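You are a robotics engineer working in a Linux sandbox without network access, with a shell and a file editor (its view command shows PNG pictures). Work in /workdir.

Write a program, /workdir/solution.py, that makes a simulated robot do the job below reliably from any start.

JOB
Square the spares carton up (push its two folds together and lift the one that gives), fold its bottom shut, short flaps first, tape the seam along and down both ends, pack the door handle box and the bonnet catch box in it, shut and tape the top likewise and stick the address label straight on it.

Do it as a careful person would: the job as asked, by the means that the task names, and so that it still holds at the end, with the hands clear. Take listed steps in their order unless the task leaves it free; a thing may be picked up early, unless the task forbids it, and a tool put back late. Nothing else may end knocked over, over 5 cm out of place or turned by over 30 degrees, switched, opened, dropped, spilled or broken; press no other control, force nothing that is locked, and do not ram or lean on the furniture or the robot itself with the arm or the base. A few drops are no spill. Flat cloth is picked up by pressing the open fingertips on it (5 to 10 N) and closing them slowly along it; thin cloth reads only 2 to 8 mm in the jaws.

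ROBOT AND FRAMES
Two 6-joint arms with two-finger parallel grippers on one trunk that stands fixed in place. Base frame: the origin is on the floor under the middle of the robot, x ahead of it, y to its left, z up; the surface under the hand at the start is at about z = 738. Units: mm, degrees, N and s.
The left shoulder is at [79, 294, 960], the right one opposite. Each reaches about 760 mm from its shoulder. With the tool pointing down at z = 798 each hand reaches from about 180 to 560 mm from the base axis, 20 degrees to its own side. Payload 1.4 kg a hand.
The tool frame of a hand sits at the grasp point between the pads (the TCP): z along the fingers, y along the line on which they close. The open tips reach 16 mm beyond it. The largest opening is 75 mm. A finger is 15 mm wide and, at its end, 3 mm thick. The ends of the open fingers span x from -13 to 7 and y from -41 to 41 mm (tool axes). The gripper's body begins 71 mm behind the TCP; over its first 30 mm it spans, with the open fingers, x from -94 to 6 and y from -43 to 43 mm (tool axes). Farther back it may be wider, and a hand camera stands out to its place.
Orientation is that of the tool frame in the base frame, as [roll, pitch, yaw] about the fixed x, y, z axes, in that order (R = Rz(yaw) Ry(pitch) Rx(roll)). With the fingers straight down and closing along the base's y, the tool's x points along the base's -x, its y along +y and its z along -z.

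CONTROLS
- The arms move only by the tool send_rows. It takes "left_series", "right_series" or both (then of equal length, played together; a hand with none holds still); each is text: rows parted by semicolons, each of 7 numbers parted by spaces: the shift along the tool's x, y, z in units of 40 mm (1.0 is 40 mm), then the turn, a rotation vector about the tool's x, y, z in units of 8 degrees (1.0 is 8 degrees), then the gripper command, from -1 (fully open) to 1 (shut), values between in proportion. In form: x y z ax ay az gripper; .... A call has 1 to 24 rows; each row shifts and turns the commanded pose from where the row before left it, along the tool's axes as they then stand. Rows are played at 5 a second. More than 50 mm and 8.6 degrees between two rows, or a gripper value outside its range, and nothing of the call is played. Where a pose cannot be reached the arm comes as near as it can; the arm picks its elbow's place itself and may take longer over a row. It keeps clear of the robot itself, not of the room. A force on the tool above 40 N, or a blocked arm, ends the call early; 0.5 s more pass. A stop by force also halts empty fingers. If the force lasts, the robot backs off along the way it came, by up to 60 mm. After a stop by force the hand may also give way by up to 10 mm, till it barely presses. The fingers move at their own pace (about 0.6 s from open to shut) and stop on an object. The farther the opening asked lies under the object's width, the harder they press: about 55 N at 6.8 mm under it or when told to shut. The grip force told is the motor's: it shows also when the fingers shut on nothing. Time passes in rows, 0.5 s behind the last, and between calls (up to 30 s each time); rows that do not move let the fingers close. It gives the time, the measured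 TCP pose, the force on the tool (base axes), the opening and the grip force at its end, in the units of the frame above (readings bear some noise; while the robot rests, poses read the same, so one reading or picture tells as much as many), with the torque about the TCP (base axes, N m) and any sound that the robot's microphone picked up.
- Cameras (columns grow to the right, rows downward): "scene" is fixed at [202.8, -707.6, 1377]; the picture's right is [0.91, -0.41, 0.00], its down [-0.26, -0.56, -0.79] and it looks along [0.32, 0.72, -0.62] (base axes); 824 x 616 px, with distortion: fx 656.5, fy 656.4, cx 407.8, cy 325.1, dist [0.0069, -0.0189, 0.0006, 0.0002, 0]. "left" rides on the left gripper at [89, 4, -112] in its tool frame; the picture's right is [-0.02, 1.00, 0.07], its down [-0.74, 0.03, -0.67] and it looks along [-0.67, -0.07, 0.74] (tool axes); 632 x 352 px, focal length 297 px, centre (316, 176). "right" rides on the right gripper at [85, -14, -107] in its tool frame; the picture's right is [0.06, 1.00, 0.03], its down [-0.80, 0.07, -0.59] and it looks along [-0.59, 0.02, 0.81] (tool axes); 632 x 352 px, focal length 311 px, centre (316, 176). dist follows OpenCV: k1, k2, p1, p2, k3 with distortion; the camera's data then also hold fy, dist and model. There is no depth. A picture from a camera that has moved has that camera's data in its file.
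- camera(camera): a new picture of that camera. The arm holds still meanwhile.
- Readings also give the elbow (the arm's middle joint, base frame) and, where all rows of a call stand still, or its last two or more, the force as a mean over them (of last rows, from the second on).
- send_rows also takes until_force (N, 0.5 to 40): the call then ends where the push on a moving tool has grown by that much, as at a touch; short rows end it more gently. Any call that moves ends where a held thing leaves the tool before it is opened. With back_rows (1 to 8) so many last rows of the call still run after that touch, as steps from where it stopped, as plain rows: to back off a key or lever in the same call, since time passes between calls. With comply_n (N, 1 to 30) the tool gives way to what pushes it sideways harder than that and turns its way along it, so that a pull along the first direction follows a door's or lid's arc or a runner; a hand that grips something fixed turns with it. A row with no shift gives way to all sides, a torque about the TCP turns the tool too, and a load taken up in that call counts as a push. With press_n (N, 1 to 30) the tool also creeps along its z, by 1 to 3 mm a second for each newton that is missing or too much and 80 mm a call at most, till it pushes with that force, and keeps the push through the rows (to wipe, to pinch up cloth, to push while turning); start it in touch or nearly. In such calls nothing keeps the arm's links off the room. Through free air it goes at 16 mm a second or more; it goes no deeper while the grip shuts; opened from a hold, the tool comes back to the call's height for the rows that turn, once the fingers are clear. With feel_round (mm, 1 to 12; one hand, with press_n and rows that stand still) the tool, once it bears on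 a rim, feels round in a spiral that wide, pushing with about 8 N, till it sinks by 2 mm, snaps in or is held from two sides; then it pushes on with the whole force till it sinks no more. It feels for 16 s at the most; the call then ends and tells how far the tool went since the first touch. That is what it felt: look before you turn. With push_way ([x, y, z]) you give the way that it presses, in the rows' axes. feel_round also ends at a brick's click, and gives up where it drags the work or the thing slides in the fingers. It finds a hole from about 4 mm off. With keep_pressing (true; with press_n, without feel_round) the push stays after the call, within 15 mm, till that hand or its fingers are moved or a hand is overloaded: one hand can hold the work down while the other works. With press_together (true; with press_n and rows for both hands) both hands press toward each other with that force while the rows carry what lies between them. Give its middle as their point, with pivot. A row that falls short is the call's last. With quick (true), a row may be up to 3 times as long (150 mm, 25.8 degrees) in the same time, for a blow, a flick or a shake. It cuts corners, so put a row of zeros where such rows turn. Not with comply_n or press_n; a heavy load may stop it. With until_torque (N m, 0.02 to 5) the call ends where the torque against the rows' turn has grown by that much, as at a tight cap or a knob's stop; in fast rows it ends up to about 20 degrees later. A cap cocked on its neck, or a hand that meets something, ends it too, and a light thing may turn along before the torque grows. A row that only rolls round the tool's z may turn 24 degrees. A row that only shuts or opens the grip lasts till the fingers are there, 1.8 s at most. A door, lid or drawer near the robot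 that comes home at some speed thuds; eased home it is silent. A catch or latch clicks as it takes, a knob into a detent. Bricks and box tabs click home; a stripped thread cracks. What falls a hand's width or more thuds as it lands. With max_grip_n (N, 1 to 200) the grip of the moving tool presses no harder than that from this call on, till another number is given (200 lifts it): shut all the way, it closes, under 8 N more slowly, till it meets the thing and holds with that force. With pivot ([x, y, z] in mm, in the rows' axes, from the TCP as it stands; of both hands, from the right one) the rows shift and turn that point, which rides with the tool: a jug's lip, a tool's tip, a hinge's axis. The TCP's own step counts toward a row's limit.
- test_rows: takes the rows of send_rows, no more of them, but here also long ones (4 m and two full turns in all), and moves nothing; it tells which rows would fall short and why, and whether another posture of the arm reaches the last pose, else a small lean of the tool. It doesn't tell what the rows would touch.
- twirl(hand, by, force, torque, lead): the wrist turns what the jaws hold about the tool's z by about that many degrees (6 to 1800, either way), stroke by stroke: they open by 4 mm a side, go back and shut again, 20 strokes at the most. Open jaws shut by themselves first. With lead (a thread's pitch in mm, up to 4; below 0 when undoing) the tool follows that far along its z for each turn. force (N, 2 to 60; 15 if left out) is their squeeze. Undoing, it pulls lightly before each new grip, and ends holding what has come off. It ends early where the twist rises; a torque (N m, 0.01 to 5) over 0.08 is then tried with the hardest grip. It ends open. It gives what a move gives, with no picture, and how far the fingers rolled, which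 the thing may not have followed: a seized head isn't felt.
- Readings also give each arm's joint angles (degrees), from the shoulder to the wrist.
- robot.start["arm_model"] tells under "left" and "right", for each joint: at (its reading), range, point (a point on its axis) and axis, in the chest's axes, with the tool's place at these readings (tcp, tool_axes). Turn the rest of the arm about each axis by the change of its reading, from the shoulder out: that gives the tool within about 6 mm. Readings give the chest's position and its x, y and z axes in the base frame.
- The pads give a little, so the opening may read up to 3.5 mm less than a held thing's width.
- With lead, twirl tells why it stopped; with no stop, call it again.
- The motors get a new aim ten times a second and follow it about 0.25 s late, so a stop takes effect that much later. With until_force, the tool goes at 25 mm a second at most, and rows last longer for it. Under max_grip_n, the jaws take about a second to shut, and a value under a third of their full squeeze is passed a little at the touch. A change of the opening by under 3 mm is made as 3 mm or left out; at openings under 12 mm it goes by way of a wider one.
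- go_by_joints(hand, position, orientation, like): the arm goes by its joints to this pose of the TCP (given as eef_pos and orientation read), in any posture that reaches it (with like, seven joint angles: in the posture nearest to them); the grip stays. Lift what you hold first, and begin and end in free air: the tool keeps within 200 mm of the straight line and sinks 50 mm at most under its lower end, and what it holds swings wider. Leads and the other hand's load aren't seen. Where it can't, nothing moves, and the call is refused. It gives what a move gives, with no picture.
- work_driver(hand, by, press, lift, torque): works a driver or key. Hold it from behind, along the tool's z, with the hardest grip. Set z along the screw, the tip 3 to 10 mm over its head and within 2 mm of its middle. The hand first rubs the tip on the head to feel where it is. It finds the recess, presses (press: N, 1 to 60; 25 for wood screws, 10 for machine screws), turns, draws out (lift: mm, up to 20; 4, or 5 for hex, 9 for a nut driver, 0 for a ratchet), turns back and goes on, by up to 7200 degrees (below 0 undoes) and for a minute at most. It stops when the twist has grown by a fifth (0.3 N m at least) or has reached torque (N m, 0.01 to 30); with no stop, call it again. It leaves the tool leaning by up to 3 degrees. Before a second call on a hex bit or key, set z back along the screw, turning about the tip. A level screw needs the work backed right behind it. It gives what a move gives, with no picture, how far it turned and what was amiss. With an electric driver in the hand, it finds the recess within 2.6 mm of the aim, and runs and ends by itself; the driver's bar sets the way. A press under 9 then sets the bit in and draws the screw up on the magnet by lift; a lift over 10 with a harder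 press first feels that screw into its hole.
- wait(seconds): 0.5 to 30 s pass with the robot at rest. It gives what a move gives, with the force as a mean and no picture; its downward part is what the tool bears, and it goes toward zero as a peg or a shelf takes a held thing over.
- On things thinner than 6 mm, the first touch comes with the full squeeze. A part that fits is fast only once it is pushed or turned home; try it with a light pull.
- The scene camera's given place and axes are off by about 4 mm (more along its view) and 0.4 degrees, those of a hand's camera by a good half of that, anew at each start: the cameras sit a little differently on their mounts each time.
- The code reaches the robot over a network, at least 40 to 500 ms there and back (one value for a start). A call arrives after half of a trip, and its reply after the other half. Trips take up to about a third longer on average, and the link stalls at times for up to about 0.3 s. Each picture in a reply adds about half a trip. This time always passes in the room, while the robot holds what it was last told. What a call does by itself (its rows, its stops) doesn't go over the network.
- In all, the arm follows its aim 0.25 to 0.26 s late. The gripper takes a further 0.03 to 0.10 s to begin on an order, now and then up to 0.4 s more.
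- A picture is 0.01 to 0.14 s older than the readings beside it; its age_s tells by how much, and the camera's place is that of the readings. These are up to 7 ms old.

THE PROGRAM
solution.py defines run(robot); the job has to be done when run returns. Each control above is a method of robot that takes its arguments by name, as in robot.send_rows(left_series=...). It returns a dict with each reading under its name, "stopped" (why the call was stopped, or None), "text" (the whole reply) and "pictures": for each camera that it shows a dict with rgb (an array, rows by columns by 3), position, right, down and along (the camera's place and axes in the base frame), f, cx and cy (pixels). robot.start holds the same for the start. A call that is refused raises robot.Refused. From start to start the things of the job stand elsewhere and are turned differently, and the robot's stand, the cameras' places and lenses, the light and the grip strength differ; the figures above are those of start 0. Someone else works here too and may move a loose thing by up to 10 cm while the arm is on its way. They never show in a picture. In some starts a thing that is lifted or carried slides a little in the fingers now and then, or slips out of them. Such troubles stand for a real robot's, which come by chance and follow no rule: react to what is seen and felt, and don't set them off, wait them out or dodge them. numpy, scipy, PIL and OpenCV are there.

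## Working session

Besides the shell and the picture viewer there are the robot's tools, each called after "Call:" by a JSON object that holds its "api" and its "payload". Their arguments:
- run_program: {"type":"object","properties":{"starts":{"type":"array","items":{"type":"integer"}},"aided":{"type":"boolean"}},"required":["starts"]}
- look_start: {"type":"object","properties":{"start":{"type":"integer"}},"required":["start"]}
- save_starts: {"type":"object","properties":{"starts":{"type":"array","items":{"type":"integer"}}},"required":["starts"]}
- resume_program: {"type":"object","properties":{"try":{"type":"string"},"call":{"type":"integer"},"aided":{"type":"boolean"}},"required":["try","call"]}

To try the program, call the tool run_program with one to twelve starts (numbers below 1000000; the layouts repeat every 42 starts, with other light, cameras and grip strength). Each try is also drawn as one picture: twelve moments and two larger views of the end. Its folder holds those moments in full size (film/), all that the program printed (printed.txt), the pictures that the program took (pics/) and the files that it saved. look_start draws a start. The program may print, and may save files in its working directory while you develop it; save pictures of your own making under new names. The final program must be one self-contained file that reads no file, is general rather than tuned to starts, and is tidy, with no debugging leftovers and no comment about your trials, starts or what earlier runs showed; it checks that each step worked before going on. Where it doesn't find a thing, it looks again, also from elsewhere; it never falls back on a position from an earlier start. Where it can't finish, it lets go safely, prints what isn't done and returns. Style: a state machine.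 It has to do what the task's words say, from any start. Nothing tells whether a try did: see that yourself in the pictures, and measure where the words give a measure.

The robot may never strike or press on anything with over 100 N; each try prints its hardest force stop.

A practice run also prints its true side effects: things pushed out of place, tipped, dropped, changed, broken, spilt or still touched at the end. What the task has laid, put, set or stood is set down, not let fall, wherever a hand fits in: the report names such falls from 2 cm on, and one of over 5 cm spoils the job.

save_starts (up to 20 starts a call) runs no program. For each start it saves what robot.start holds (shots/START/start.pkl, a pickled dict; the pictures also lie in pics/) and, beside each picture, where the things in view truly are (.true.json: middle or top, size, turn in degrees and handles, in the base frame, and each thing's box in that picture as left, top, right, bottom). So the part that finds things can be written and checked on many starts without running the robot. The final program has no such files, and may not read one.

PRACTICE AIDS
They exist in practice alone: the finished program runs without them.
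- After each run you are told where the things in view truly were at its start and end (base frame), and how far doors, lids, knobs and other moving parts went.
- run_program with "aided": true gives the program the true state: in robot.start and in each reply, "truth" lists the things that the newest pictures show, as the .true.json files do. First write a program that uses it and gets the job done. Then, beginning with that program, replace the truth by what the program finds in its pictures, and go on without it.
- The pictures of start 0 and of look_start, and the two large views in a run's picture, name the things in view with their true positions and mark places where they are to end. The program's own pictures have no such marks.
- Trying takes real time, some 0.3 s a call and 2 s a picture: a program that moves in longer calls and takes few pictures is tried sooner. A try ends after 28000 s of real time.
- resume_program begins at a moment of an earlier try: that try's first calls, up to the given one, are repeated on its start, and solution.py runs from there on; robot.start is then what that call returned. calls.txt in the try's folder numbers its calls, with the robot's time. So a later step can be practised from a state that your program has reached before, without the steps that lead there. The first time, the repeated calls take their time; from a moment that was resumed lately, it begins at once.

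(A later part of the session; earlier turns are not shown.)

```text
truly, at the end (base frame, mm): spares carton middle [471.0, -91.0, 789.0], turned -41.0 degrees; address label middle [448.0, -125.0, 842.0], turned -130.0 degrees; spares carton back top flap middle [400.0, -182.0, 839.0], turned to 90.2 degrees (shut 90.0, open 0.0); spares carton back wall middle [375.0, -211.0, 789.0], turned to 92.1 degrees (shut 90.0, open 0.0); spares carton left top flap middle [372.0, -106.0, 836.0], turned to 89.9 degrees (shut 90.0, open 0.0); spares carton right top flap middle [475.0, -197.0, 836.0], turned to 89.9 degrees (shut 90.0, open 0.0); spares carton front top flap middle [446.0, -120.0, 840.0], turned to 90.0 degrees (shut 90.0, open 0.0); spares carton left wall middle [342.0, -82.0, 789.0], turned to 87.9 degrees (shut 90.0, open 0.0); spares carton right wall middle [504.0, -221.0, 789.0], turned to 87.9 degrees (shut 90.0, open 0.0)
truly, parts that move: spares carton back bottom flap turns from 90 (shut) to 0 (open) degrees: 0 at the start, -19.3 to 90.3 on the way, 90 at the end; spares carton front bottom flap turns from 90 (shut) to 0 (open) degrees: 0 at the start, -14 to 90.3 on the way, 90 at the end; spares carton left bottom flap turns from 90 (shut) to 0 (open) degrees: 0 at the start, -14.6 to 149.5 on the way, 89.7 at the end; spares carton right bottom flap turns from 90 (shut) to 0 (open) degrees: -0 at the start, -0 to 144.1 on the way, 89.7 at the end; spares carton back wall turns from 90 (shut) to 0 (open) degrees: 178 at the start, 45 to 178 on the way, 92.1 at the end; spares carton left wall turns from 90 (shut) to 0 (open) degrees: 2 at the start, 2 to 135 on the way, 87.9 at the end; spares carton back top flap turns from 90 (shut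) to 0 (open) degrees: 0 at the start, -18.8 to 90.3 on the way, 90.2 at the end; spares carton front top flap turns from 90 (shut) to 0 (open) degrees: 0 at the start, -19.2 to 90.3 on the way, 90 at the end

start 427: the program did not end by itself; ended at 1140 s after 581 calls; force stops 0; side effects: none; picture: runs/100_start427/film.png
truly, at the start (base frame, mm): door handle box middle [377.0, 122.0, 754.0], turned -61.0 degrees; spares carton inside top [346.0, -141.0, 816.0], turned -81.0 degrees; bonnet catch box middle [521.0, 67.0, 755.0], turned -90.0 degrees; address label middle [630.0, 76.0, 813.0], turned -94.0 degrees; spares carton left bottom flap middle [301.0, -117.0, 746.0], turned to 0.0 degrees (shut 90.0, open 0.0); spares carton front bottom flap middle [302.0, -147.0, 739.0], turned to 0.0 degrees (shut 90.0, open 0.0); spares carton back bottom flap middle [325.0, -295.0, 748.0], turned to 0.0 degrees (shut 90.0, open 0.0); spares carton left wall middle [385.0, -104.0, 746.0], turned to 2.0 degrees (shut 90.0, open 0.0); spares carton right bottom flap middle [333.0, -325.0, 742.0], turned to -0.0 degrees (shut 90.0, open 0.0); spares carton back wall middle [413.0, -282.0, 748.0], turned to 178.0 degrees (shut 90.0, open 0.0); spares carton right wall middle [417.0, -312.0, 742.0], turned to 2.0 degrees (shut 90.0, open 0.0); spares carton left top flap middle [469.0, -91.0, 746.0], turned to 0.0 degrees (shut 90.0, open 0.0); spares carton front top flap middle [478.0, -120.0, 739.0], turned to 0.0 degrees (shut 90.0, open 0.0); spares carton back top flap middle [500.0, -268.0, 748.0], turned to 0.0 degrees (shut 90.0, open 0.0); spares carton right top flap middle [501.0, -299.0, 742.0], turned to -0.0 degrees (shut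 90.0, open 0.0)
truly, at the end (base frame, mm): spares carton middle [520.0, -219.0, 790.0], turned -76.0 degrees; door handle box middle [483.0, -245.0, 762.0], turned -77.0 degrees; spares carton inside top [445.0, -237.0, 745.0], turned -76.0 degrees; bonnet catch box middle [490.0, 54.0, 755.0], turned -75.0 degrees; address label middle [630.0, 76.0, 813.0], turned -94.0 degrees; spares carton left top flap middle [420.0, -137.0, 875.0], turned to 0.1 degrees (shut 90.0, open 0.0); spares carton back top flap middle [372.0, -262.0, 879.0], turned to 0.4 degrees (shut 90.0, open 0.0); spares carton left wall middle [420.0, -137.0, 790.0], turned to 87.5 degrees (shut 90.0, open 0.0); label feeder middle [656.0, 75.0, 775.0], turned -94.0 degrees; spares carton right top flap middle [471.0, -343.0, 875.0], turned to 0.8 degrees (shut 90.0, open 0.0); spares carton back wall middle [372.0, -262.0, 790.0], turned to 92.5 degrees (shut 90.0, open 0.0); spares carton front top flap middle [519.0, -219.0, 879.0], turned to 0.9 degrees (shut 90.0, open 0.0); spares carton left bottom flap middle [431.0, -173.0, 743.0], turned to 89.9 degrees (shut 90.0, open 0.0); spares carton right wall middle [471.0, -344.0, 790.0], turned to 87.5 degrees (shut 90.0, open 0.0); spares carton back bottom flap middle [409.0, -253.0, 739.0], turned to 90.2 degrees (shut 90.0, open 0.0); spares carton front bottom flap middle [483.0, -228.0, 739.0], turned to 90.2 degrees (shut 90.0, open 0.0)
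truly, parts that move: spares carton left bottom flap turns from 90 (shut) to 0 (open) degrees: 0 at the start, -14.6 to 150 on the way, 89.9 at the end; spares carton front bottom flap turns from 90 (shut) to 0 (open) degrees: 0 at the start, -13.9 to 90.3 on the way, 90.2 at the end; spares carton back bottom flap turns from 90 (shut) to 0 (open) degrees: 0 at the start, -18.7 to 90.3 on the way, 90.2 at the end; spares carton left wall turns from 90 (shut) to 0 (open) degrees: 2 at the start, 2 to 135 on the way, 87.5 at the end; spares carton right bottom flap turns from 90 (shut) to 0 (open) degrees: -0 at the start, -0.1 to 144.3 on the way, 89.9 at the end; spares carton back wall turns from 90 (shut) to 0 (open) degrees: 178 at the start, 45 to 178 on the way, 92.5 at the end; spares carton right wall turns from 90 (shut) to 0 (open) degrees: 2 at the start, 2 to 135 on the way, 87.5 at the end; spares carton left top flap turns from 90 (shut) to 0 (open) degrees: 0 at the start, -0.1 to 0.8 on the way, 0.1 at the end

start 428: the program ran to its end; ended at 2133 s after 964 calls; force stops 0; side effects: none; picture: runs/100_start428/film.png
truly, at the start (base frame, mm): spares carton middle [382.0, -57.0, 733.0], turned -81.0 degrees; door handle box middle [348.0, 180.0, 748.0], turned 104.0 degrees; spares carton inside top [338.0, -64.0, 809.0], turned -81.0 degrees; bonnet catch box middle [240.0, 270.0, 749.0], turned -123.0 degrees; address label middle [522.0, 176.0, 806.0], turned -69.0 degrees; label feeder middle [546.0, 185.0, 768.0], turned -69.0 degrees; spares carton left bottom flap middle [293.0, -41.0, 739.0], turned to 0.0 degrees (shut 90.0, open 0.0); spares carton front bottom flap middle [294.0, -71.0, 733.0], turned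 to 0.0 degrees (shut 90.0, open 0.0); spares carton left wall middle [377.0, -27.0, 739.0], turned to 2.0 degrees (shut 90.0, open 0.0); spares carton back bottom flap middle [317.0, -219.0, 742.0], turned to 0.0 degrees (shut 90.0, open 0.0); spares carton left top flap middle [461.0, -14.0, 739.0], turned to 0.0 degrees (shut 90.0, open 0.0); spares carton right bottom flap middle [326.0, -248.0, 735.0], turned to -0.0 degrees (shut 90.0, open 0.0); spares carton back wall middle [405.0, -205.0, 742.0], turned to 178.0 degrees (shut 90.0, open 0.0); spares carton front top flap middle [469.0, -43.0, 733.0], turned to 0.0 degrees (shut 90.0, open 0.0); spares carton right wall middle [410.0, -235.0, 735.0], turned to 2.0 degrees (shut 90.0, open 0.0); spares carton back top flap middle [493.0, -191.0, 742.0], turned to 0.0 degrees (shut 90.0, open 0.0)
truly, at the end (base frame, mm): spares carton middle [483.0, -33.0, 783.0], turned -45.0 degrees; address label middle [457.0, -59.0, 836.0], turned -135.0 degrees; spares carton back top flap middle [405.0, -119.0, 834.0], turned to 90.2 degrees (shut 90.0, open 0.0); spares carton back wall middle [378.0, -146.0, 783.0], turned to 92.5 degrees (shut 90.0, open 0.0); spares carton right top flap middle [478.0, -140.0, 830.0], turned to 90.0 degrees (shut 90.0, open 0.0); spares carton left top flap middle [383.0, -40.0, 830.0], turned to 90.0 degrees (shut 90.0, open 0.0); spares carton left wall middle [355.0, -14.0, 783.0], turned to 87.5 degrees (shut 90.0, open 0.0); spares carton front top flap middle [456.0, -60.0, 834.0], turned to 90.3 degrees (shut 90.0, open 0.0); spares carton right wall middle [506.0, -166.0, 783.0], turned to 87.5 degrees (shut 90.0, open 0.0); spares carton back bottom flap middle [405.0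, -119.0, 733.0], turned to 90.0 degrees (shut 90.0, open 0.0); blue tape gun middle [491.0, -427.0, 760.0], turned -32.0 degrees
truly, parts that move: spares carton left bottom flap turns from 90 (shut) to 0 (open) degrees: 0 at the start, -15.6 to 149.5 on the way, 89.7 at the end; spares carton front bottom flap turns from 90 (shut) to 0 (open) degrees: 0 at the start, -14.8 to 90.3 on the way, 90 at the end; spares carton left wall turns from 90 (shut) to 0 (open) degrees: 2 at the start, 2 to 135 on the way, 87.5 at the end; spares carton back bottom flap turns from 90 (shut) to 0 (open) degrees: 0 at the start, -19.1 to 90.3 on the way, 90 at the end; spares carton left top flap turns from 90 (shut) to 0 (open) degrees: 0 at the start, -15.5 to 149.3 on the way, 90 at the end; spares carton right bottom flap turns from 90 (shut) to 0 (open) degrees: -0 at the start, -0.7 to 144 on the way, 89.7 at the end; spares carton back wall turns from 90 (shut) to 0 (open) degrees: 178 at the start, 45 to 178 on the way, 92.5 at the end; spares carton front top flap turns from 90 (shut) to 0 (open) degrees: 0 at the start, -20 to 90.3 on the way, 90.3 at the end

start 432: the program ran to its end; ended at 2046 s after 987 calls; force stops 0; side effects: none; picture: runs/100_start432/film.png
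truly, at the start (base frame, mm): spares carton middle [335.0, -171.0, 744.0], turned -123.0 degrees; door handle box middle [697.0, 36.0, 762.0], turned -107.0 degrees; spares carton inside top [298.0, -147.0, 821.0], turned -123.0 degrees; bonnet catch box middle [459.0, 1.0, 763.0], turned 107.0 degrees; address label middle [679.0, -119.0, 818.0], turned -146.0 degrees; spares carton back wall middle [253.0, -296.0, 753.0], turned to 178.0 degrees (shut 90.0, open 0.0); spares carton back top flap middle [327.0, -345.0, 753.0], turned to 0.0 degrees (shut 90.0, open 0.0); spares carton left wall middle [352.0, -146.0, 751.0], turned to 2.0 degrees (shut 90.0, open 0.0); spares carton front top flap middle [410.0, -220.0, 744.0], turned to 0.0 degrees (shut 90.0, open 0.0); spares carton left top flap middle [423.0, -193.0, 751.0], turned to 0.0 degrees (shut 90.0, open 0.0); spares carton back bottom flap middle [179.0, -247.0, 753.0], turned to 0.0 degrees (shut 90.0, open 0.0); spares carton front bottom flap middle [261.0, -122.0, 744.0], turned to 0.0 degrees (shut 90.0, open 0.0); spares carton left bottom flap middle [281.0, -99.0, 751.0], turned to 0.0 degrees (shut 90.0, open 0.0); blue tape gun middle [188.0, -523.0, 771.0], turned -12.0 degrees; label feeder middle [693.0, -141.0, 780.0], turned -146.0 degrees
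truly, at the end (base frame, mm): spares carton middle [472.0, -45.0, 795.0], turned -45.0 degrees; address label middle [442.0, -78.0, 847.0], turned -134.0 degrees; spares carton back top flap middle [395.0, -131.0, 845.0], turned to 90.2 degrees (shut 90.0, open 0.0); spares carton back wall middle [368.0, -158.0, 795.0], turned to 92.5 degrees (shut 90.0, open 0.0); blue tape gun middle [179.0, -523.0, 771.0], turned -10.0 degrees; spares carton right top flap middle [468.0, -152.0, 842.0], turned to 90.0 degrees (shut 90.0, open 0.0); spares carton left top flap middle [373.0, -52.0, 842.0], turned to 90.0 degrees (shut 90.0, open 0.0); spares carton left wall middle [344.0, -26.0, 795.0], turned to 87.5 degrees (shut 90.0, open 0.0); spares carton front top flap middle [445.0, -72.0, 845.0], turned to 90.3 degrees (shut 90.0, open 0.0); spares carton right wall middle [496.0, -177.0, 795.0], turned to 87.5 degrees (shut 90.0, open 0.0)
truly, parts that move: spares carton back wall turns from 90 (shut) to 0 (open) degrees: 178 at the start, 45 to 178 on the way, 92.5 at the end; spares carton back top flap turns from 90 (shut) to 0 (open) degrees: 0 at the start, -9.1 to 90.3 on the way, 90.2 at the end; spares carton left wall turns from 90 (shut) to 0 (open) degrees: 2 at the start, 2 to 135 on the way, 87.5 at the end; spares carton front top flap turns from 90 (shut) to 0 (open) degrees: 0 at the start, -1.8 to 90.3 on the way, 90.3 at the end; spares carton left top flap turns from 90 (shut) to 0 (open) degrees: 0 at the start, -14.9 to 134.1 on the way, 90 at the end; spares carton back bottom flap turns from 90 (shut) to 0 (open) degrees: 0 at the start, -18.3 to 90.3 on the way, 90 at the end; spares carton front bottom flap turns from 90 (shut) to 0 (open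) degrees: 0 at the start, -15.5 to 90.3 on the way, 90 at the end; spares carton left bottom flap turns from 90 (shut) to 0 (open) degrees: 0 at the start, -15.4 to 149.1 on the way, 89.7 at the end

start 433: the program ran to its end; ended at 1945 s after 894 calls; force stops 0; side effects: none; picture: runs/100_start433/film.png
truly, at the start (base frame, mm): spares carton middle [394.0, -155.0, 740.0], turned -100.0 degrees; door handle box middle [347.0, 103.0, 755.0], turned -130.0 degrees; spares carton inside top [350.0, -148.0, 817.0], turned -100.0 degrees; bonnet catch box middle [358.0, 258.0, 756.0], turned 29.0 degrees; address label middle [545.0, 205.0, 814.0], turned -101.0 degrees; spares carton left bottom flap middle [316.0, -111.0, 747.0], turned to 0.0 degrees (shut 90.0, open 0.0); spares carton front bottom flap middle [307.0, -140.0, 740.0], turned to 0.0 degrees (shut 90.0, open 0.0); spares carton left wall middle [399.0, -126.0, 747.0], turned to 2.0 degrees (shut 90.0, open 0.0); spares carton back bottom flap middle [281.0, -288.0, 749.0], turned to 0.0 degrees (shut 90.0, open 0.0); label feeder middle [571.0, 199.0, 776.0], turned -101.0 degrees; spares carton back wall middle [368.0, -303.0, 749.0], turned to 178.0 degrees (shut 90.0, open 0.0); spares carton left top flap middle [483.0, -140.0, 747.0], turned to 0.0 degrees (shut 90.0, open 0.0); spares carton right bottom flap middle [280.0, -318.0, 743.0], turned to -0.0 degrees (shut 90.0, open 0.0); spares carton front top flap middle [482.0, -171.0, 740.0], turned to 0.0 degrees (shut 90.0, open 0.0); spares carton right wall middle [363.0, -333.0, 743.0], turned to 2.0 degrees (shut 90.0, open 0.0); spares carton back top flap middle [456.0, -318.0, 749.0], turned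 to 0.0 degrees (shut 90.0, open 0.0)
truly, at the end (base frame, mm): spares carton middle [476.0, -50.0, 791.0], turned -46.0 degrees; address label middle [443.0, -84.0, 844.0], turned -136.0 degrees; spares carton back top flap middle [396.0, -134.0, 841.0], turned to 90.2 degrees (shut 90.0, open 0.0); spares carton back wall middle [368.0, -160.0, 791.0], turned to 92.0 degrees (shut 90.0, open 0.0); spares carton right top flap middle [469.0, -156.0, 838.0], turned to 89.9 degrees (shut 90.0, open 0.0); spares carton left top flap middle [375.0, -55.0, 838.0], turned to 89.9 degrees (shut 90.0, open 0.0); spares carton left wall middle [348.0, -28.0, 791.0], turned to 88.0 degrees (shut 90.0, open 0.0); spares carton front top flap middle [448.0, -77.0, 842.0], turned to 90.0 degrees (shut 90.0, open 0.0); spares carton right wall middle [496.0, -183.0, 791.0], turned to 88.0 degrees (shut 90.0, open 0.0)
truly, parts that move: spares carton left bottom flap turns from 90 (shut) to 0 (open) degrees: 0 at the start, -15.6 to 148.4 on the way, 89.7 at the end; spares carton front bottom flap turns from 90 (shut) to 0 (open) degrees: 0 at the start, -13.6 to 90.3 on the way, 90 at the end; spares carton left wall turns from 90 (shut) to 0 (open) degrees: 2 at the start, 2 to 135 on the way, 88 at the end; spares carton back bottom flap turns from 90 (shut) to 0 (open) degrees: 0 at the start, -16.8 to 90.3 on the way, 90 at the end; spares carton back wall turns from 90 (shut) to 0 (open) degrees: 178 at the start, 45 to 178 on the way, 92 at the end; spares carton left top flap turns from 90 (shut) to 0 (open) degrees: 0 at the start, -14.9 to 149.1 on the way, 89.9 at the end; spares carton right bottom flap turns from 90 (shut) to 0 (open) degrees: -0 at the start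, -0 to 143.8 on the way, 89.7 at the end; spares carton front top flap turns from 90 (shut) to 0 (open) degrees: 0 at the start, -0.4 to 90.3 on the way, 90 at the end

start 434: the program ran to its end; ended at 2730 s after 1279 calls; force stops 0; side effects: none; picture: runs/100_start434/film.png
truly, at the start (base frame, mm): spares carton middle [360.0, -65.0, 744.0], turned -68.0 degrees; door handle box middle [329.0, 299.0, 759.0], turned 77.0 degrees; spares carton inside top [319.0, -82.0, 821.0], turned -68.0 degrees; bonnet catch box middle [350.0, 182.0, 760.0], turned 107.0 degrees; address label middle [588.0, 213.0, 818.0], turned -59.0 degrees; spares carton left bottom flap middle [270.0, -69.0, 751.0], turned to 0.0 degrees (shut 90.0, open 0.0); spares carton front bottom flap middle [278.0, -98.0, 744.0], turned to 0.0 degrees (shut 90.0, open 0.0); spares carton left wall middle [349.0, -37.0, 751.0], turned to 2.0 degrees (shut 90.0, open 0.0); spares carton left top flap middle [428.0, -6.0, 751.0], turned to 0.0 degrees (shut 90.0, open 0.0); spares carton back bottom flap middle [333.0, -237.0, 754.0], turned to 0.0 degrees (shut 90.0, open 0.0); spares carton back wall middle [415.0, -205.0, 754.0], turned to 178.0 degrees (shut 90.0, open 0.0); spares carton front top flap middle [443.0, -33.0, 744.0], turned to 0.0 degrees (shut 90.0, open 0.0); label feeder middle [610.0, 226.0, 780.0], turned -59.0 degrees; spares carton right bottom flap middle [347.0, -264.0, 747.0], turned to -0.0 degrees (shut 90.0, open 0.0); spares carton right wall middle [427.0, -233.0, 747.0], turned to 2.0 degrees (shut 90.0, open 0.0); spares carton back top flap middle [498.0, -172.0, 754.0], turned to 0.0 degrees (shut 90.0, open 0.0)
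truly, at the end (base frame, mm): spares carton middle [473.0, -42.0, 795.0], turned -43.0 degrees; address label middle [445.0, -75.0, 848.0], turned -134.0 degrees; spares carton back top flap middle [398.0, -130.0, 846.0], turned to 90.2 degrees (shut 90.0, open 0.0); spares carton back wall middle [372.0, -158.0, 795.0], turned to 92.5 degrees (shut 90.0, open 0.0); spares carton right top flap middle [471.0, -148.0, 842.0], turned to 90.0 degrees (shut 90.0, open 0.0); spares carton left top flap middle [374.0, -52.0, 842.0], turned to 90.0 degrees (shut 90.0, open 0.0); spares carton left wall middle [345.0, -27.0, 795.0], turned to 87.5 degrees (shut 90.0, open 0.0); spares carton front top flap middle [447.0, -70.0, 846.0], turned to 90.3 degrees (shut 90.0, open 0.0); spares carton right wall middle [500.0, -173.0, 795.0], turned to 87.5 degrees (shut 90.0, open 0.0)
truly, parts that move: spares carton left bottom flap turns from 90 (shut) to 0 (open) degrees: 0 at the start, -15.8 to 148.7 on the way, 89.7 at the end; spares carton front bottom flap turns from 90 (shut) to 0 (open) degrees: 0 at the start, -17 to 90.3 on the way, 90 at the end; spares carton left wall turns from 90 (shut) to 0 (open) degrees: 2 at the start, 2 to 135 on the way, 87.5 at the end; spares carton left top flap turns from 90 (shut) to 0 (open) degrees: 0 at the start, -16.2 to 149 on the way, 90 at the end; spares carton back bottom flap turns from 90 (shut) to 0 (open) degrees: 0 at the start, -18.2 to 90.3 on the way, 90 at the end; spares carton back wall turns from 90 (shut) to 0 (open) degrees: 178 at the start, 45 to 178 on the way, 92.5 at the end; spares carton front top flap turns from 90 (shut) to 0 (open) degrees: 0 at the start, -19.1 to 90.3 on the way, 90.3 at the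 end; spares carton right bottom flap turns from 90 (shut) to 0 (open) degrees: -0 at the start, -0.5 to 144.3 on the way, 89.7 at the end
```

```bash
cd /workdir; grep -E "^[a-z_]+: |Not done|CRASH|peak" runs/100_*/out.txt | cut -c10-170; echo; tail -12 runs/100_start427/out.txt | cut -c1-200; cat runs/100_start427/printed.txt | tail; ls runs/100_start427; tail -3 runs/100_start427/calls.txt | cut -c1-200; dmesg 2>/dev/null | tail -5
```

```text
start419/out.txt:take_gun: stopped in row 9 (right hand): the held thing left the tool; the commanded pose is now the measured one
start419/out.txt:peak MB 519
start421/out.txt:tape: stopped in row 12 (right hand): the held thing left the tool; the commanded pose is now the measured one
start421/out.txt:fetch_gun: the tape gun was not found
start421/out.txt:fetch_gun: the tape gun is no longer where it was
start421/out.txt:pack: stopped in row 18 (right hand): the held thing left the tool; the commanded pose is now the measured one
start421/out.txt:peak MB 446
start422/out.txt:peak MB 371
start423/out.txt:pack: the door handle box is no longer where it was
start423/out.txt:pack: stopped in row 8 (left hand): the held thing left the tool; the commanded pose is now the measured one
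start423/out.txt:tape: stopped in row 17 (right hand): the held thing left the tool; the commanded pose is now the measured one
start423/out.txt:clear: stopped in row 9 (right hand): the held thing left the tool; the commanded pose is now the measured one
start423/out.txt:peak MB 385
start424/out.txt:tape: stopped in row 7 (right hand): the held thing left the tool; the commanded pose is now the measured one
start424/out.txt:peak MB 396
start425/out.txt:peak MB 364
start426/out.txt:peak MB 375
start428/out.txt:peak MB 366
start432/out.txt:arrange: the door handle box is no longer where it was
start432/out.txt:peak MB 380
start433/out.txt:peak MB 371
start434/out.txt:pack: stopped in row 3 (left hand): the held thing left the tool; the commanded pose is now the measured one
start434/out.txt:tape: stopped in row 7 (right hand): the held thing left the tool; the commanded pose is now the measured one
start434/out.txt:tape: stopped in row 7 (right hand): the held thing left the tool; the commanded pose is now the measured one
start434/out.txt:tape: stopped in row 19 (right hand): the held thing left the tool; the commanded pose is now the measured one
start434/out.txt:peak MB 368

14 pack t983 cpu130
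  see door h #94 (361 129 -60) err [ 0 -1  0] 0.5  0.48
  see door h #95 (361 129 -60) err [ 0 -1  0] 0.4  0.45
15 check_pack t1031 cpu132
  see carton #98 (427 -73 -63) err [ 2 -1  3] -0.2 skew 93/92 rblf 3/1 3/1 0/0 0/0 0.76
  see door h #98 (461 -67 -64) err [-2  0 11] 0.3  0.45
16 pack t1053 cpu144
  see bonnet #99 (520 84 -73) err [ 0 -1  0] -0.4  0.39
17 arrange t1057 cpu144
  see carton #102 (439 -231 -76) err [3 0 3] -0.8 skew 93/92 rblf 3/1 3/1 0/0 0/0 0.74
  see bonnet #103 (521 86 -74) err [1 1 0] -0.8  0.39
  see bonnet #104 (475 63 -74) err [0 0 0] 0.1  0.40
calls.txt
film
film.png
out.txt
pics
printed.txt
solution.py
579 1138.4 s send_rows
580 1139.5 s wait
581 1139.5 s camera
```

```bash
cd /workdir && ls -l --time-style=full-iso runs/100_start427 runs/100_start427/pics | awk '{print $7,$9}' | sed -n '2,9p'; ls -lt --time-style=full-iso runs/100_start427/pics | head -5; for d in runs/100_*; do echo $d $(stat -c %y $d/out.txt | cut -c12-19) $(stat -c %y $d/solution.py | cut -c12-19) $(stat -c %y $d/film.png | cut -c12-19); done; tail -8 runs/100_start427/calls.txt; cat runs/100_start427/printed.txt; uptime; ps aux --sort=-%cpu | head -5 | cut -c1-150; sed -n '/^class Eyes/,$p' src/eyes.py
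```

```text
 
00:00:00.000000000 calls.txt
22:48:05.563197007 film
00:00:00.000000000 film.png
22:45:49.395190498 out.txt
22:45:48.479190454 pics
22:21:31.803120816 printed.txt
22:21:31.416876483 solution.py
total 38620
-rw-r--r-- 1 agent agent    196 1970-01-01 00:00:00.000000000 +0000 000_left.json
-rw-r--r-- 1 agent agent 248315 1970-01-01 00:00:00.000000000 +0000 000_left.png
-rw-r--r-- 1 agent agent    199 1970-01-01 00:00:00.000000000 +0000 000_right.json
-rw-r--r-- 1 agent agent 352759 1970-01-01 00:00:00.000000000 +0000 000_right.png
runs/100_start419 23:05:28 22:19:56 00:00:00
runs/100_start421 23:20:11 22:21:32 00:00:00
runs/100_start422 23:02:08 22:20:13 00:00:00
runs/100_start423 23:13:01 22:21:13 00:00:00
runs/100_start424 23:12:38 22:20:54 00:00:00
runs/100_start425 23:07:33 22:21:28 00:00:00
runs/100_start426 23:06:04 22:20:51 00:00:00
runs/100_start427 22:45:49 22:21:31 00:00:00
runs/100_start428 23:08:15 22:20:52 00:00:00
runs/100_start432 23:05:01 22:20:14 00:00:00
runs/100_start433 23:05:01 22:20:37 00:00:00
runs/100_start434 23:15:25 22:20:14 00:00:00
574 1129.8 s send_rows
575 1130.6 s send_rows
576 1131.4 s send_rows
577 1134.6 s send_rows
578 1137.2 s send_rows
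579 1138.4 s send_rows
580 1139.5 s wait
581 1139.5 s camera
 05:21:20 up 1 day, 15:38,  0 users,  load average: 0.00, 0.00, 0.00
USER       PID %CPU %MEM    VSZ   RSS TTY      STAT START   TIME COMMAND
root         1  0.4  0.4  69540 16800 ?        S<Ll Jan04  10:25 /process_api --firecracker-init --addr 0.0.0.0:2024 --max-ws-buffer-size 32768 --bloc
root        43  0.0  0.0      0     0 ?        SN   Jan04   0:30 [khugepaged]
root        15  0.0  0.0      0     0 ?        I    Jan04   0:18 [rcu_preempt]
class Eyes:
    """Takes pictures and places them in the room."""

    def __init__(self, rig):
        self.rig, self.calibration = rig, Calibration()
        self.mounts = {hand: View(hand, rig.robot.start["pictures"][hand], rig.arms).given
                       for hand in HANDS}
        self.casts, self.random = dict.fromkeys(CAMERAS, 0), np.random.default_rng(0)

    def look(self, *cameras):
        self.rig.wait(0.5)
        views = [View(camera, self.rig.robot.camera(camera=camera)["pictures"][camera], self.rig.arms)
                 for camera in cameras]
        for view in views:
            view.develop(self.calibration, self.casts[view.camera])
        return views

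    def calibrate(self, views, features):
        """Sets cameras and arms right from pictures, and gives the places of their spots."""
        self.calibration, spots, agreeing = Calibration.fitted(views, features)
        for camera in CAMERAS:
            self.casts[camera] = colour_cast([view for view in views if view.camera == camera])
        for view in views:
            view.develop(self.calibration, self.casts[view.camera])
        for hand, arm in self.rig.arms.items():
            arm.joints = arm.joints + self.calibration.offsets[hand] - arm.offsets
            arm.offsets = self.calibration.offsets[hand]
        for hand in HANDS:
            if sum(count > 20 for view, count in zip(views, agreeing) if view.camera == hand) < 10:
                raise Trouble(f"the pictures of the {hand} camera do not agree")
        return spots

    def viewpoints(self, hand, targets, places, blocks, raised=6):
        """Postures that face a hand's camera from places to targets, and which are free."""
        arm, other = self.rig.arms[hand], self.rig.arms[other_hand(hand)]
        sights = targets - places
        rolls = rot(Z, self.random.uniform(-120, 120, len(places)))
        turns = axes(sights, np.cross(sights, Z)) @ rolls @ rot(X, -raised)
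        q, margin = arm.solve(pose(places, turns) @ inv(self.mounts[hand]))
        free = (margin > 8) & (np.clip(q[:, 0], *LOOKING_YAWS[hand]) == q[:, 0])
        in_jaws = [*arm.held, (0, 0, 0, 22)]
        free[free] = self.rig.clearance(hand, q[free], blocks, 75, in_jaws, other.balls()) > 20
        if not free.any():
            raise NoRoom(f"the {hand} camera cannot be turned there")
        return q[free], places[free]

    def look_at(self, hand, target, place, blocks, across=NO_PUSH):
        """A picture of a target from about a place. A long thing, whose direction is given,
        is to run across the picture above the fingers."""
        arm = self.rig.arms[hand]
        scatter = self.random.normal(size=(4000, 3)) * self.random.uniform(10, 180, (4000, 1))
        q, places = self.viewpoints(hand, target, place + scatter, blocks, 15 if across.any() else 6)
        effort = np.linalg.norm(q - arm.joints, axis=1)
        aligned = np.abs(link_frames(hand, q)[-1][:, :3, 1] @ across)
        best = np.argmin(np.linalg.norm(places - place, axis=1) + 0.3 * effort - 120 * aligned)
        self.rig.travel(hand, link_frames(hand, q[best])[-1], blocks)
        if arm.opening < 75 and not arm.busy:
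            self.rig.jaws(**{hand: 75})
        return self.look(hand)
```

Call:
{"api": "run_program", "payload": {"starts": [455,456,457,458]}}

```text
start 455: the program ran to its end; ended at 3440 s after 1816 calls; force stops 0; side effects: none; picture: runs/101_start455/film.png
truly, at the start (base frame, mm): spares carton middle [370.0, -164.0, 736.0], turned -93.0 degrees; door handle box middle [392.0, 69.0, 753.0], turned 153.0 degrees; spares carton inside top [325.0, -161.0, 812.0], turned -93.0 degrees; bonnet catch box middle [337.0, 173.0, 754.0], turned 166.0 degrees; address label middle [580.0, 85.0, 809.0], turned -92.0 degrees; spares carton left bottom flap middle [287.0, -128.0, 742.0], turned to 0.0 degrees (shut 90.0, open 0.0); spares carton front bottom flap middle [281.0, -158.0, 736.0], turned to 0.0 degrees (shut 90.0, open 0.0); spares carton left wall middle [371.0, -134.0, 742.0], turned to 2.0 degrees (shut 90.0, open 0.0); spares carton back bottom flap middle [272.0, -308.0, 745.0], turned to 0.0 degrees (shut 90.0, open 0.0); spares carton back wall middle [360.0, -313.0, 745.0], turned to 178.0 degrees (shut 90.0, open 0.0); spares carton right bottom flap middle [274.0, -338.0, 738.0], turned to -0.0 degrees (shut 90.0, open 0.0); spares carton left top flap middle [456.0, -139.0, 742.0], turned to 0.0 degrees (shut 90.0, open 0.0); spares carton right wall middle [359.0, -344.0, 738.0], turned to 2.0 degrees (shut 90.0, open 0.0); spares carton front top flap middle [458.0, -169.0, 736.0], turned to 0.0 degrees (shut 90.0, open 0.0); spares carton back top flap middle [449.0, -319.0, 745.0], turned to 0.0 degrees (shut 90.0, open 0.0); spares carton right top flap middle [443.0, -348.0, 738.0], turned to -0.0 degrees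 (shut 90.0, open 0.0)
truly, at the end (base frame, mm): spares carton middle [377.0, -162.0, 860.0], turned -43.0 degrees; door handle box middle [388.0, 85.0, 753.0], turned -176.0 degrees; spares carton inside top [430.0, -106.0, 905.0], turned -43.0 degrees; bonnet catch box middle [337.0, 173.0, 754.0], turned 166.0 degrees; address label middle [580.0, 85.0, 809.0], turned -92.0 degrees; spares carton front bottom flap middle [398.0, -140.0, 934.0], turned to 53.3 degrees (shut 90.0, open 0.0); spares carton left bottom flap middle [381.0, -62.0, 907.0], turned to 90.6 degrees (shut 90.0, open 0.0); spares carton right bottom flap middle [483.0, -154.0, 908.0], turned to 88.6 degrees (shut 90.0, open 0.0); spares carton back bottom flap middle [465.0, -76.0, 934.0], turned to 53.3 degrees (shut 90.0, open 0.0); spares carton left wall middle [354.0, -35.0, 860.0], turned to 88.0 degrees (shut 90.0, open 0.0); spares carton front top flap middle [378.0, -162.0, 771.0], turned to 1.3 degrees (shut 90.0, open 0.0); spares carton right wall middle [510.0, -181.0, 860.0], turned to 88.0 degrees (shut 90.0, open 0.0); spares carton left top flap middle [354.0, -35.0, 775.0], turned to 0.0 degrees (shut 90.0, open 0.0); spares carton back wall middle [486.0, -54.0, 860.0], turned to 92.0 degrees (shut 90.0, open 0.0); spares carton right top flap middle [510.0, -182.0, 775.0], turned to -0.8 degrees (shut 90.0, open 0.0)
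truly, parts that move: spares carton left bottom flap turns from 90 (shut) to 0 (open) degrees: 0 at the start, -14.8 to 150.2 on the way, 90.6 at the end; spares carton front bottom flap turns from 90 (shut) to 0 (open) degrees: 0 at the start, -13.5 to 90.3 on the way, 53.3 at the end; spares carton left wall turns from 90 (shut) to 0 (open) degrees: 2 at the start, 2 to 135 on the way, 88 at the end; spares carton back bottom flap turns from 90 (shut) to 0 (open) degrees: 0 at the start, -19.8 to 90.3 on the way, 53.3 at the end; spares carton back wall turns from 90 (shut) to 0 (open) degrees: 178 at the start, 45 to 178 on the way, 92 at the end; spares carton right bottom flap turns from 90 (shut) to 0 (open) degrees: -0 at the start, -0 to 144.6 on the way, 88.6 at the end; spares carton left top flap turns from 90 (shut) to 0 (open) degrees: 0 at the start, 0 to 0 on the way, 0 at the end; spares carton right wall turns from 90 (shut) to 0 (open) degrees: 2 at the start, 2 to 135 on the way, 88 at the end
tape: stopped in row 23 (right hand): the held thing left the tool; the commanded pose is now the measured one
tape: stopped in row 5 (right hand): the held thing left the tool; the commanded pose is now the measured one
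recover: the tape gun was not found
recover: the tape gun was not found
recover: the tape gun was not found
recover: the tape gun was not found
fetch_gun: the tape gun was not found
fetch_gun: the tape gun was not found
recover: the tape gun was not found
fetch_gun: the tape gun was not found
fetch_gun: the tape gun was not found
fetch_gun: the tape gun is no longer where it was
recover: the tape gun was not found
recover: the tape gun was not found
recover: the tape gun was not found
fetch_gun: the tape gun was not found
recover: the tape gun was not found
fetch_gun: the tape gun was not found
fetch_gun: the tape gun was not found
recover: the tape gun was not found
fetch_gun: the tape gun was not found
recover: the tape gun was not found
recover: the tape gun was not found
fetch_gun: the tape gun was not found
fetch_gun: the tape gun was not found
Not done: tape the bottom; pack the door handle box; pack the bonnet catch box; fold the top; tape the top; stick the label on straight; put the tape gun back

start 456: the program ran to its end; ended at 1937 s after 955 calls; force stops 0; side effects: none; picture: runs/101_start456/film.png
truly, at the start (base frame, mm): spares carton middle [470.0, -175.0, 737.0], turned -83.0 degrees; door handle box middle [485.0, 3.0, 752.0], turned 151.0 degrees; spares carton inside top [426.0, -181.0, 814.0], turned -83.0 degrees; bonnet catch box middle [525.0, 115.0, 753.0], turned 4.0 degrees; address label middle [671.0, -60.0, 810.0], turned -69.0 degrees; spares carton front bottom flap middle [382.0, -186.0, 737.0], turned to 0.0 degrees (shut 90.0, open 0.0); spares carton back bottom flap middle [400.0, -335.0, 746.0], turned to 0.0 degrees (shut 90.0, open 0.0); spares carton left bottom flap middle [382.0,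 -156.0, 743.0], turned to 0.0 degrees (shut 90.0, open 0.0); spares carton right bottom flap middle [408.0, -364.0, 740.0], turned to -0.0 degrees (shut 90.0, open 0.0); spares carton back wall middle [489.0, -324.0, 746.0], turned to 178.0 degrees (shut 90.0, open 0.0); spares carton left wall middle [466.0, -145.0, 743.0], turned to 2.0 degrees (shut 90.0, open 0.0); spares carton right wall middle [492.0, -354.0, 740.0], turned to 2.0 degrees (shut 90.0, open 0.0); spares carton left top flap middle [551.0, -135.0, 743.0], turned to 0.0 degrees (shut 90.0, open 0.0); spares carton front top flap middle [558.0, -164.0, 737.0], turned to 0.0 degrees (shut 90.0, open 0.0); spares carton back top flap middle [577.0, -313.0, 746.0], turned to 0.0 degrees (shut 90.0, open 0.0); spares carton right top flap middle [577.0, -344.0, 740.0], turned to -0.0 degrees (shut 90.0, open 0.0)
truly, at the end (base frame, mm): spares carton middle [434.0, -161.0, 788.0], turned -40.0 degrees; address label middle [407.0, -195.0, 840.0], turned -130.0 degrees; spares carton back top flap middle [364.0, -252.0, 838.0], turned to 90.2 degrees (shut 90.0, open 0.0); spares carton left top flap middle [335.0, -176.0, 834.0], turned to 90.4 degrees (shut 90.0, open 0.0); spares carton back wall middle [339.0, -282.0, 788.0], turned to 92.2 degrees (shut 90.0, open 0.0); spares carton front top flap middle [410.0, -190.0, 838.0], turned to 90.3 degrees (shut 90.0, open 0.0); spares carton right top flap middle [438.0, -266.0, 834.0], turned to 90.0 degrees (shut 90.0, open 0.0); spares carton left wall middle [305.0, -152.0, 788.0], turned to 87.8 degrees (shut 90.0, open 0.0); spares carton right wall middle [468.0, -290.0, 788.0], turned to 87.8 degrees (shut 90.0, open 0.0)
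truly, parts that move: spares carton front bottom flap turns from 90 (shut) to 0 (open) degrees: 0 at the start, -14.2 to 90.3 on the way, 90 at the end; spares carton back bottom flap turns from 90 (shut) to 0 (open) degrees: 0 at the start, -20.3 to 90.3 on the way, 90 at the end; spares carton left bottom flap turns from 90 (shut) to 0 (open) degrees: 0 at the start, -15.6 to 148.5 on the way, 89.7 at the end; spares carton right bottom flap turns from 90 (shut) to 0 (open) degrees: -0 at the start, -0.4 to 144.7 on the way, 89.7 at the end; spares carton back wall turns from 90 (shut) to 0 (open) degrees: 178 at the start, 45 to 178 on the way, 92.2 at the end; spares carton left wall turns from 90 (shut) to 0 (open) degrees: 2 at the start, 2 to 135 on the way, 87.8 at the end; spares carton right wall turns from 90 (shut) to 0 (open) degrees: 2 at the start, 2 to 135 on the way, 87.8 at the end; spares carton left top flap turns from 90 (shut) to 0 (open) degrees: 0 at the start, -15.4 to 149.9 on the way, 90.4 at the end
The carton is packed, taped and labelled.

start 457: the program ran to its end; ended at 1731 s after 900 calls; force stops 0; side effects: none; picture: runs/101_start457/film.png
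truly, at the start (base frame, mm): spares carton middle [394.0, -71.0, 737.0], turned -96.0 degrees; door handle box middle [381.0, 189.0, 753.0], turned 134.0 degrees; spares carton inside top [349.0, -66.0, 814.0], turned -96.0 degrees; bonnet catch box middle [317.0, 99.0, 754.0], turned -169.0 degrees; address label middle [521.0, 107.0, 811.0], turned -103.0 degrees; spares carton left bottom flap middle [312.0, -32.0, 744.0], turned to 0.0 degrees (shut 90.0, open 0.0); spares carton front bottom flap middle [305.0, -61.0, 737.0], turned to 0.0 degrees (shut 90.0, open 0.0); spares carton left wall middle [397.0, -41.0, 744.0], turned to 2.0 degrees (shut 90.0, open 0.0); spares carton back bottom flap middle [289.0, -210.0, 746.0], turned to 0.0 degrees (shut 90.0, open 0.0); spares carton back wall middle [377.0, -220.0, 746.0], turned to 178.0 degrees (shut 90.0, open 0.0); spares carton right bottom flap middle [290.0, -241.0, 740.0], turned to -0.0 degrees (shut 90.0, open 0.0); spares carton left top flap middle [481.0, -50.0, 744.0], turned to 0.0 degrees (shut 90.0, open 0.0); spares carton front top flap middle [482.0, -81.0, 737.0], turned to 0.0 degrees (shut 90.0, open 0.0); spares carton right wall middle [374.0, -250.0, 740.0], turned to 2.0 degrees (shut 90.0, open 0.0); spares carton back top flap middle [466.0, -230.0, 746.0], turned to 0.0 degrees (shut 90.0, open 0.0); spares carton right top flap middle [459.0, -259.0, 740.0], turned to -0.0 degrees (shut 90.0, open 0.0)
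truly, at the end (base frame, mm): spares carton middle [459.0, -63.0, 788.0], turned -47.0 degrees; address label middle [429.0, -92.0, 841.0], turned -135.0 degrees; spares carton back top flap middle [378.0, -145.0, 839.0], turned to 90.2 degrees (shut 90.0, open 0.0); spares carton back wall middle [350.0, -171.0, 788.0], turned to 91.8 degrees (shut 90.0, open 0.0); spares carton right top flap middle [450.0, -168.0, 835.0], turned to 90.0 degrees (shut 90.0, open 0.0); spares carton left top flap middle [358.0, -66.0, 835.0], turned to 90.0 degrees (shut 90.0, open 0.0); spares carton left wall middle [331.0, -39.0, 788.0], turned to 88.2 degrees (shut 90.0, open 0.0); spares carton front top flap middle [431.0, -89.0, 838.0], turned to 90.3 degrees (shut 90.0, open 0.0); blue tape gun middle [396.0, -535.0, 765.0], turned 70.0 degrees; spares carton right wall middle [477.0, -195.0, 788.0], turned to 88.2 degrees (shut 90.0, open 0.0)
truly, parts that move: spares carton left bottom flap turns from 90 (shut) to 0 (open) degrees: 0 at the start, -15.1 to 149.2 on the way, 89.7 at the end; spares carton front bottom flap turns from 90 (shut) to 0 (open) degrees: 0 at the start, -16.2 to 90.3 on the way, 90 at the end; spares carton left wall turns from 90 (shut) to 0 (open) degrees: 2 at the start, 2 to 135 on the way, 88.2 at the end; spares carton back bottom flap turns from 90 (shut) to 0 (open) degrees: 0 at the start, -18.8 to 90.3 on the way, 90 at the end; spares carton back wall turns from 90 (shut) to 0 (open) degrees: 178 at the start, 45 to 178 on the way, 91.8 at the end; spares carton right bottom flap turns from 90 (shut) to 0 (open) degrees: -0 at the start, -0.5 to 145.2 on the way, 89.7 at the end; spares carton left top flap turns from 90 (shut)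 to 0 (open) degrees: 0 at the start, -15.1 to 149.5 on the way, 90 at the end; spares carton front top flap turns from 90 (shut) to 0 (open) degrees: 0 at the start, -3.6 to 90.3 on the way, 90.3 at the end
The carton is packed, taped and labelled.

start 458: the program ran to its end; ended at 1949 s after 945 calls; force stops 0; side effects: none; picture: runs/101_start458/film.png
truly, at the start (base frame, mm): spares carton middle [351.0, -170.0, 732.0], turned -3.0 degrees; door handle box middle [374.0, 302.0, 748.0], turned -5.0 degrees; spares carton inside top [349.0, -214.0, 809.0], turned -3.0 degrees; bonnet catch box middle [298.0, 135.0, 749.0], turned -161.0 degrees; address label middle [508.0, 198.0, 806.0], turned -99.0 degrees; label feeder middle [534.0, 194.0, 768.0], turned -99.0 degrees; spares carton left top flap middle [326.0, -83.0, 739.0], turned to 0.0 degrees (shut 90.0, open 0.0); spares carton left wall middle [321.0, -168.0, 739.0], turned to 2.0 degrees (shut 90.0, open 0.0); spares carton front top flap middle [357.0, -81.0, 732.0], turned to 0.0 degrees (shut 90.0, open 0.0); spares carton left bottom flap middle [316.0, -253.0, 739.0], turned to 0.0 degrees (shut 90.0, open 0.0); spares carton front bottom flap middle [346.0, -259.0, 732.0], turned to 0.0 degrees (shut 90.0, open 0.0); spares carton back top flap middle [506.0, -90.0, 742.0], turned to 0.0 degrees (shut 90.0, open 0.0); spares carton right top flap middle [536.0, -96.0, 735.0], turned to -0.0 degrees (shut 90.0, open 0.0); spares carton back wall middle [501.0, -179.0, 742.0], turned to 178.0 degrees (shut 90.0, open 0.0); spares carton back bottom flap middle [496.0, -268.0, 742.0], turned to 0.0 degrees (shut 90.0, open 0.0)
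truly, at the end (base frame, mm): spares carton middle [474.0, -38.0, 783.0], turned -44.0 degrees; address label middle [445.0, -69.0, 836.0], turned -133.0 degrees; spares carton back top flap middle [398.0, -125.0, 834.0], turned to 90.2 degrees (shut 90.0, open 0.0); spares carton back wall middle [372.0, -153.0, 783.0], turned to 92.5 degrees (shut 90.0, open 0.0); spares carton right top flap middle [471.0, -144.0, 830.0], turned to 90.0 degrees (shut 90.0, open 0.0); spares carton left top flap middle [375.0, -47.0, 830.0], turned to 90.0 degrees (shut 90.0, open 0.0); spares carton left wall middle [346.0, -21.0, 783.0], turned to 87.5 degrees (shut 90.0, open 0.0); spares carton front top flap middle [448.0, -66.0, 834.0], turned to 90.3 degrees (shut 90.0, open 0.0); spares carton right wall middle [500.0, -170.0, 783.0], turned to 87.5 degrees (shut 90.0, open 0.0)
truly, parts that move: spares carton left top flap turns from 90 (shut) to 0 (open) degrees: 0 at the start, -15.4 to 148.7 on the way, 90 at the end; spares carton left wall turns from 90 (shut) to 0 (open) degrees: 2 at the start, 2 to 135 on the way, 87.5 at the end; spares carton front top flap turns from 90 (shut) to 0 (open) degrees: 0 at the start, -1.7 to 90.3 on the way, 90.3 at the end; spares carton left bottom flap turns from 90 (shut) to 0 (open) degrees: 0 at the start, -15.7 to 148.7 on the way, 89.7 at the end; spares carton front bottom flap turns from 90 (shut) to 0 (open) degrees: 0 at the start, -16 to 90.4 on the way, 90 at the end; spares carton back top flap turns from 90 (shut) to 0 (open) degrees: 0 at the start, -9.2 to 90.3 on the way, 90.2 at the end; spares carton right top flap turns from 90 (shut) to 0 (open) degrees: -0 at the start, -0.8 to 137.6 on the way, 90 at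 the end; spares carton back wall turns from 90 (shut) to 0 (open) degrees: 178 at the start, 45 to 178 on the way, 92.5 at the end
The carton is packed, taped and labelled.
```

```bash
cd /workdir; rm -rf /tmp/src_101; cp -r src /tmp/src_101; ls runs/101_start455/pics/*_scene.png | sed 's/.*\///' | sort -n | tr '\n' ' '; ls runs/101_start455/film
```

```text
000_scene.png 007_scene.png 209_scene.png 229_scene.png 237_scene.png 261_scene.png 281_scene.png 318_scene.png 336_scene.png 357_scene.png 386_scene.png 404_scene.png 426_scene.png 447_scene.png 452_scene.png 461_scene.png 494_scene.png 499_scene.png 533_scene.png 541_scene.png 561_scene.png 590_scene.png 620_scene.png 632_scene.png 658_scene.png 670_scene.png 696_scene.png 708_scene.png 738_scene.png 748_scene.png 778_scene.png 786_scene.png 788_scene.png 790_scene.png 792_scene.png 821_scene.png 851_scene.png 859_scene.png 861_scene.png 863_scene.png 868_scene.png 897_scene.png 927_scene.png 939_scene.png 969_scene.png 977_scene.png 979_scene.png 981_scene.png 983_scene.png 1007_scene.png 1037_scene.png 1045_scene.png 1047_scene.png 1049_scene.png 1051_scene.png 1075_scene.png 1105_scene.png 1113_scene.png 1118_scene.png 1120_scene.png 1122_scene.png 1147_scene.png 1178_scene.png 1190_scene.png 1220_scene.png 1230_scene.png 1260_scene.png 1274_scene.png 1304_scene.png 1312_scene.png 1314_scene.png 1316_scene.png 1318_scene.png 1342_scene.png 1372_scene.png 1386_scene.png 1416_scene.png 1424_scene.png 1429_scene.png 1431_scene.png 1433_scene.png 1457_scene.png 1487_scene.png 1495_scene.png 1497_scene.png 1499_scene.png 1501_scene.png 1527_scene.png 1557_scene.png 1569_scene.png 1599_scene.png 1607_scene.png 1609_scene.png 1611_scene.png 1613_scene.png 1640_scene.png 1670_scene.png 1682_scene.png 1712_scene.png 1724_scene.png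 1754_scene.png 1762_scene.png 1767_scene.png 1769_scene.png 1771_scene.png 1798_scene.png 1828_scene.png 1836_scene.png 1841_scene.png 1843_scene.png 1845_scene.png 00_0s.png
01_1491s.png
02_1951s.png
03_2372s.png
04_2651s.png
05_2798s.png
06_2968s.png
07_3092s.png
08_3240s.png
09_3273s.png
10_3384s.png
11_3440s.png
```

View /workdir/runs/101_start455/film.png

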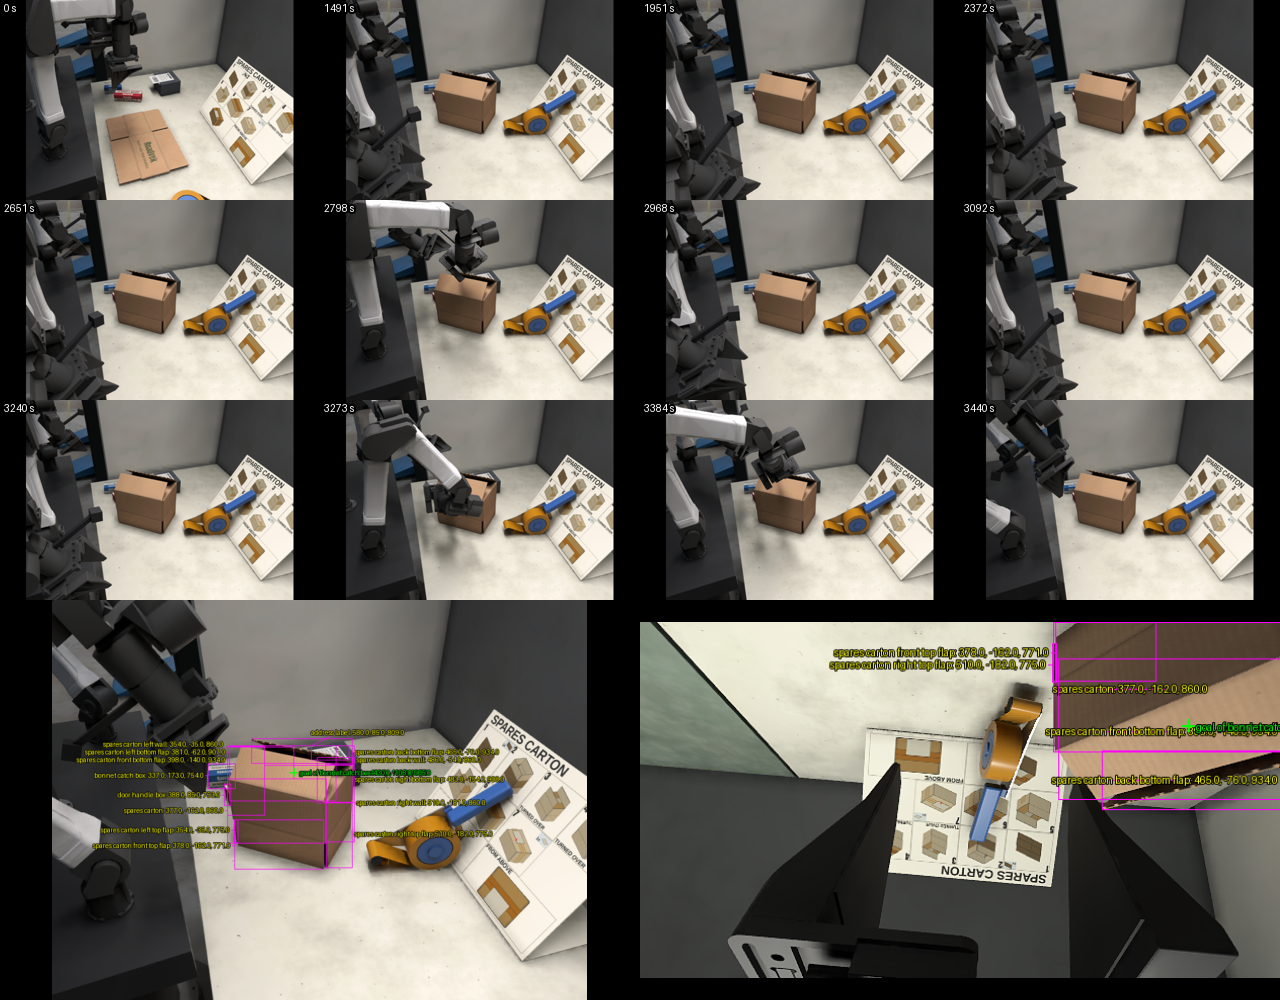

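Call:
{"api": "save_starts", "payload": {"starts": [455]}}

```text
shots/455: start.pkl, pics/000_scene.true.json, pics/000_right.true.json, pics/000_left.true.json
```

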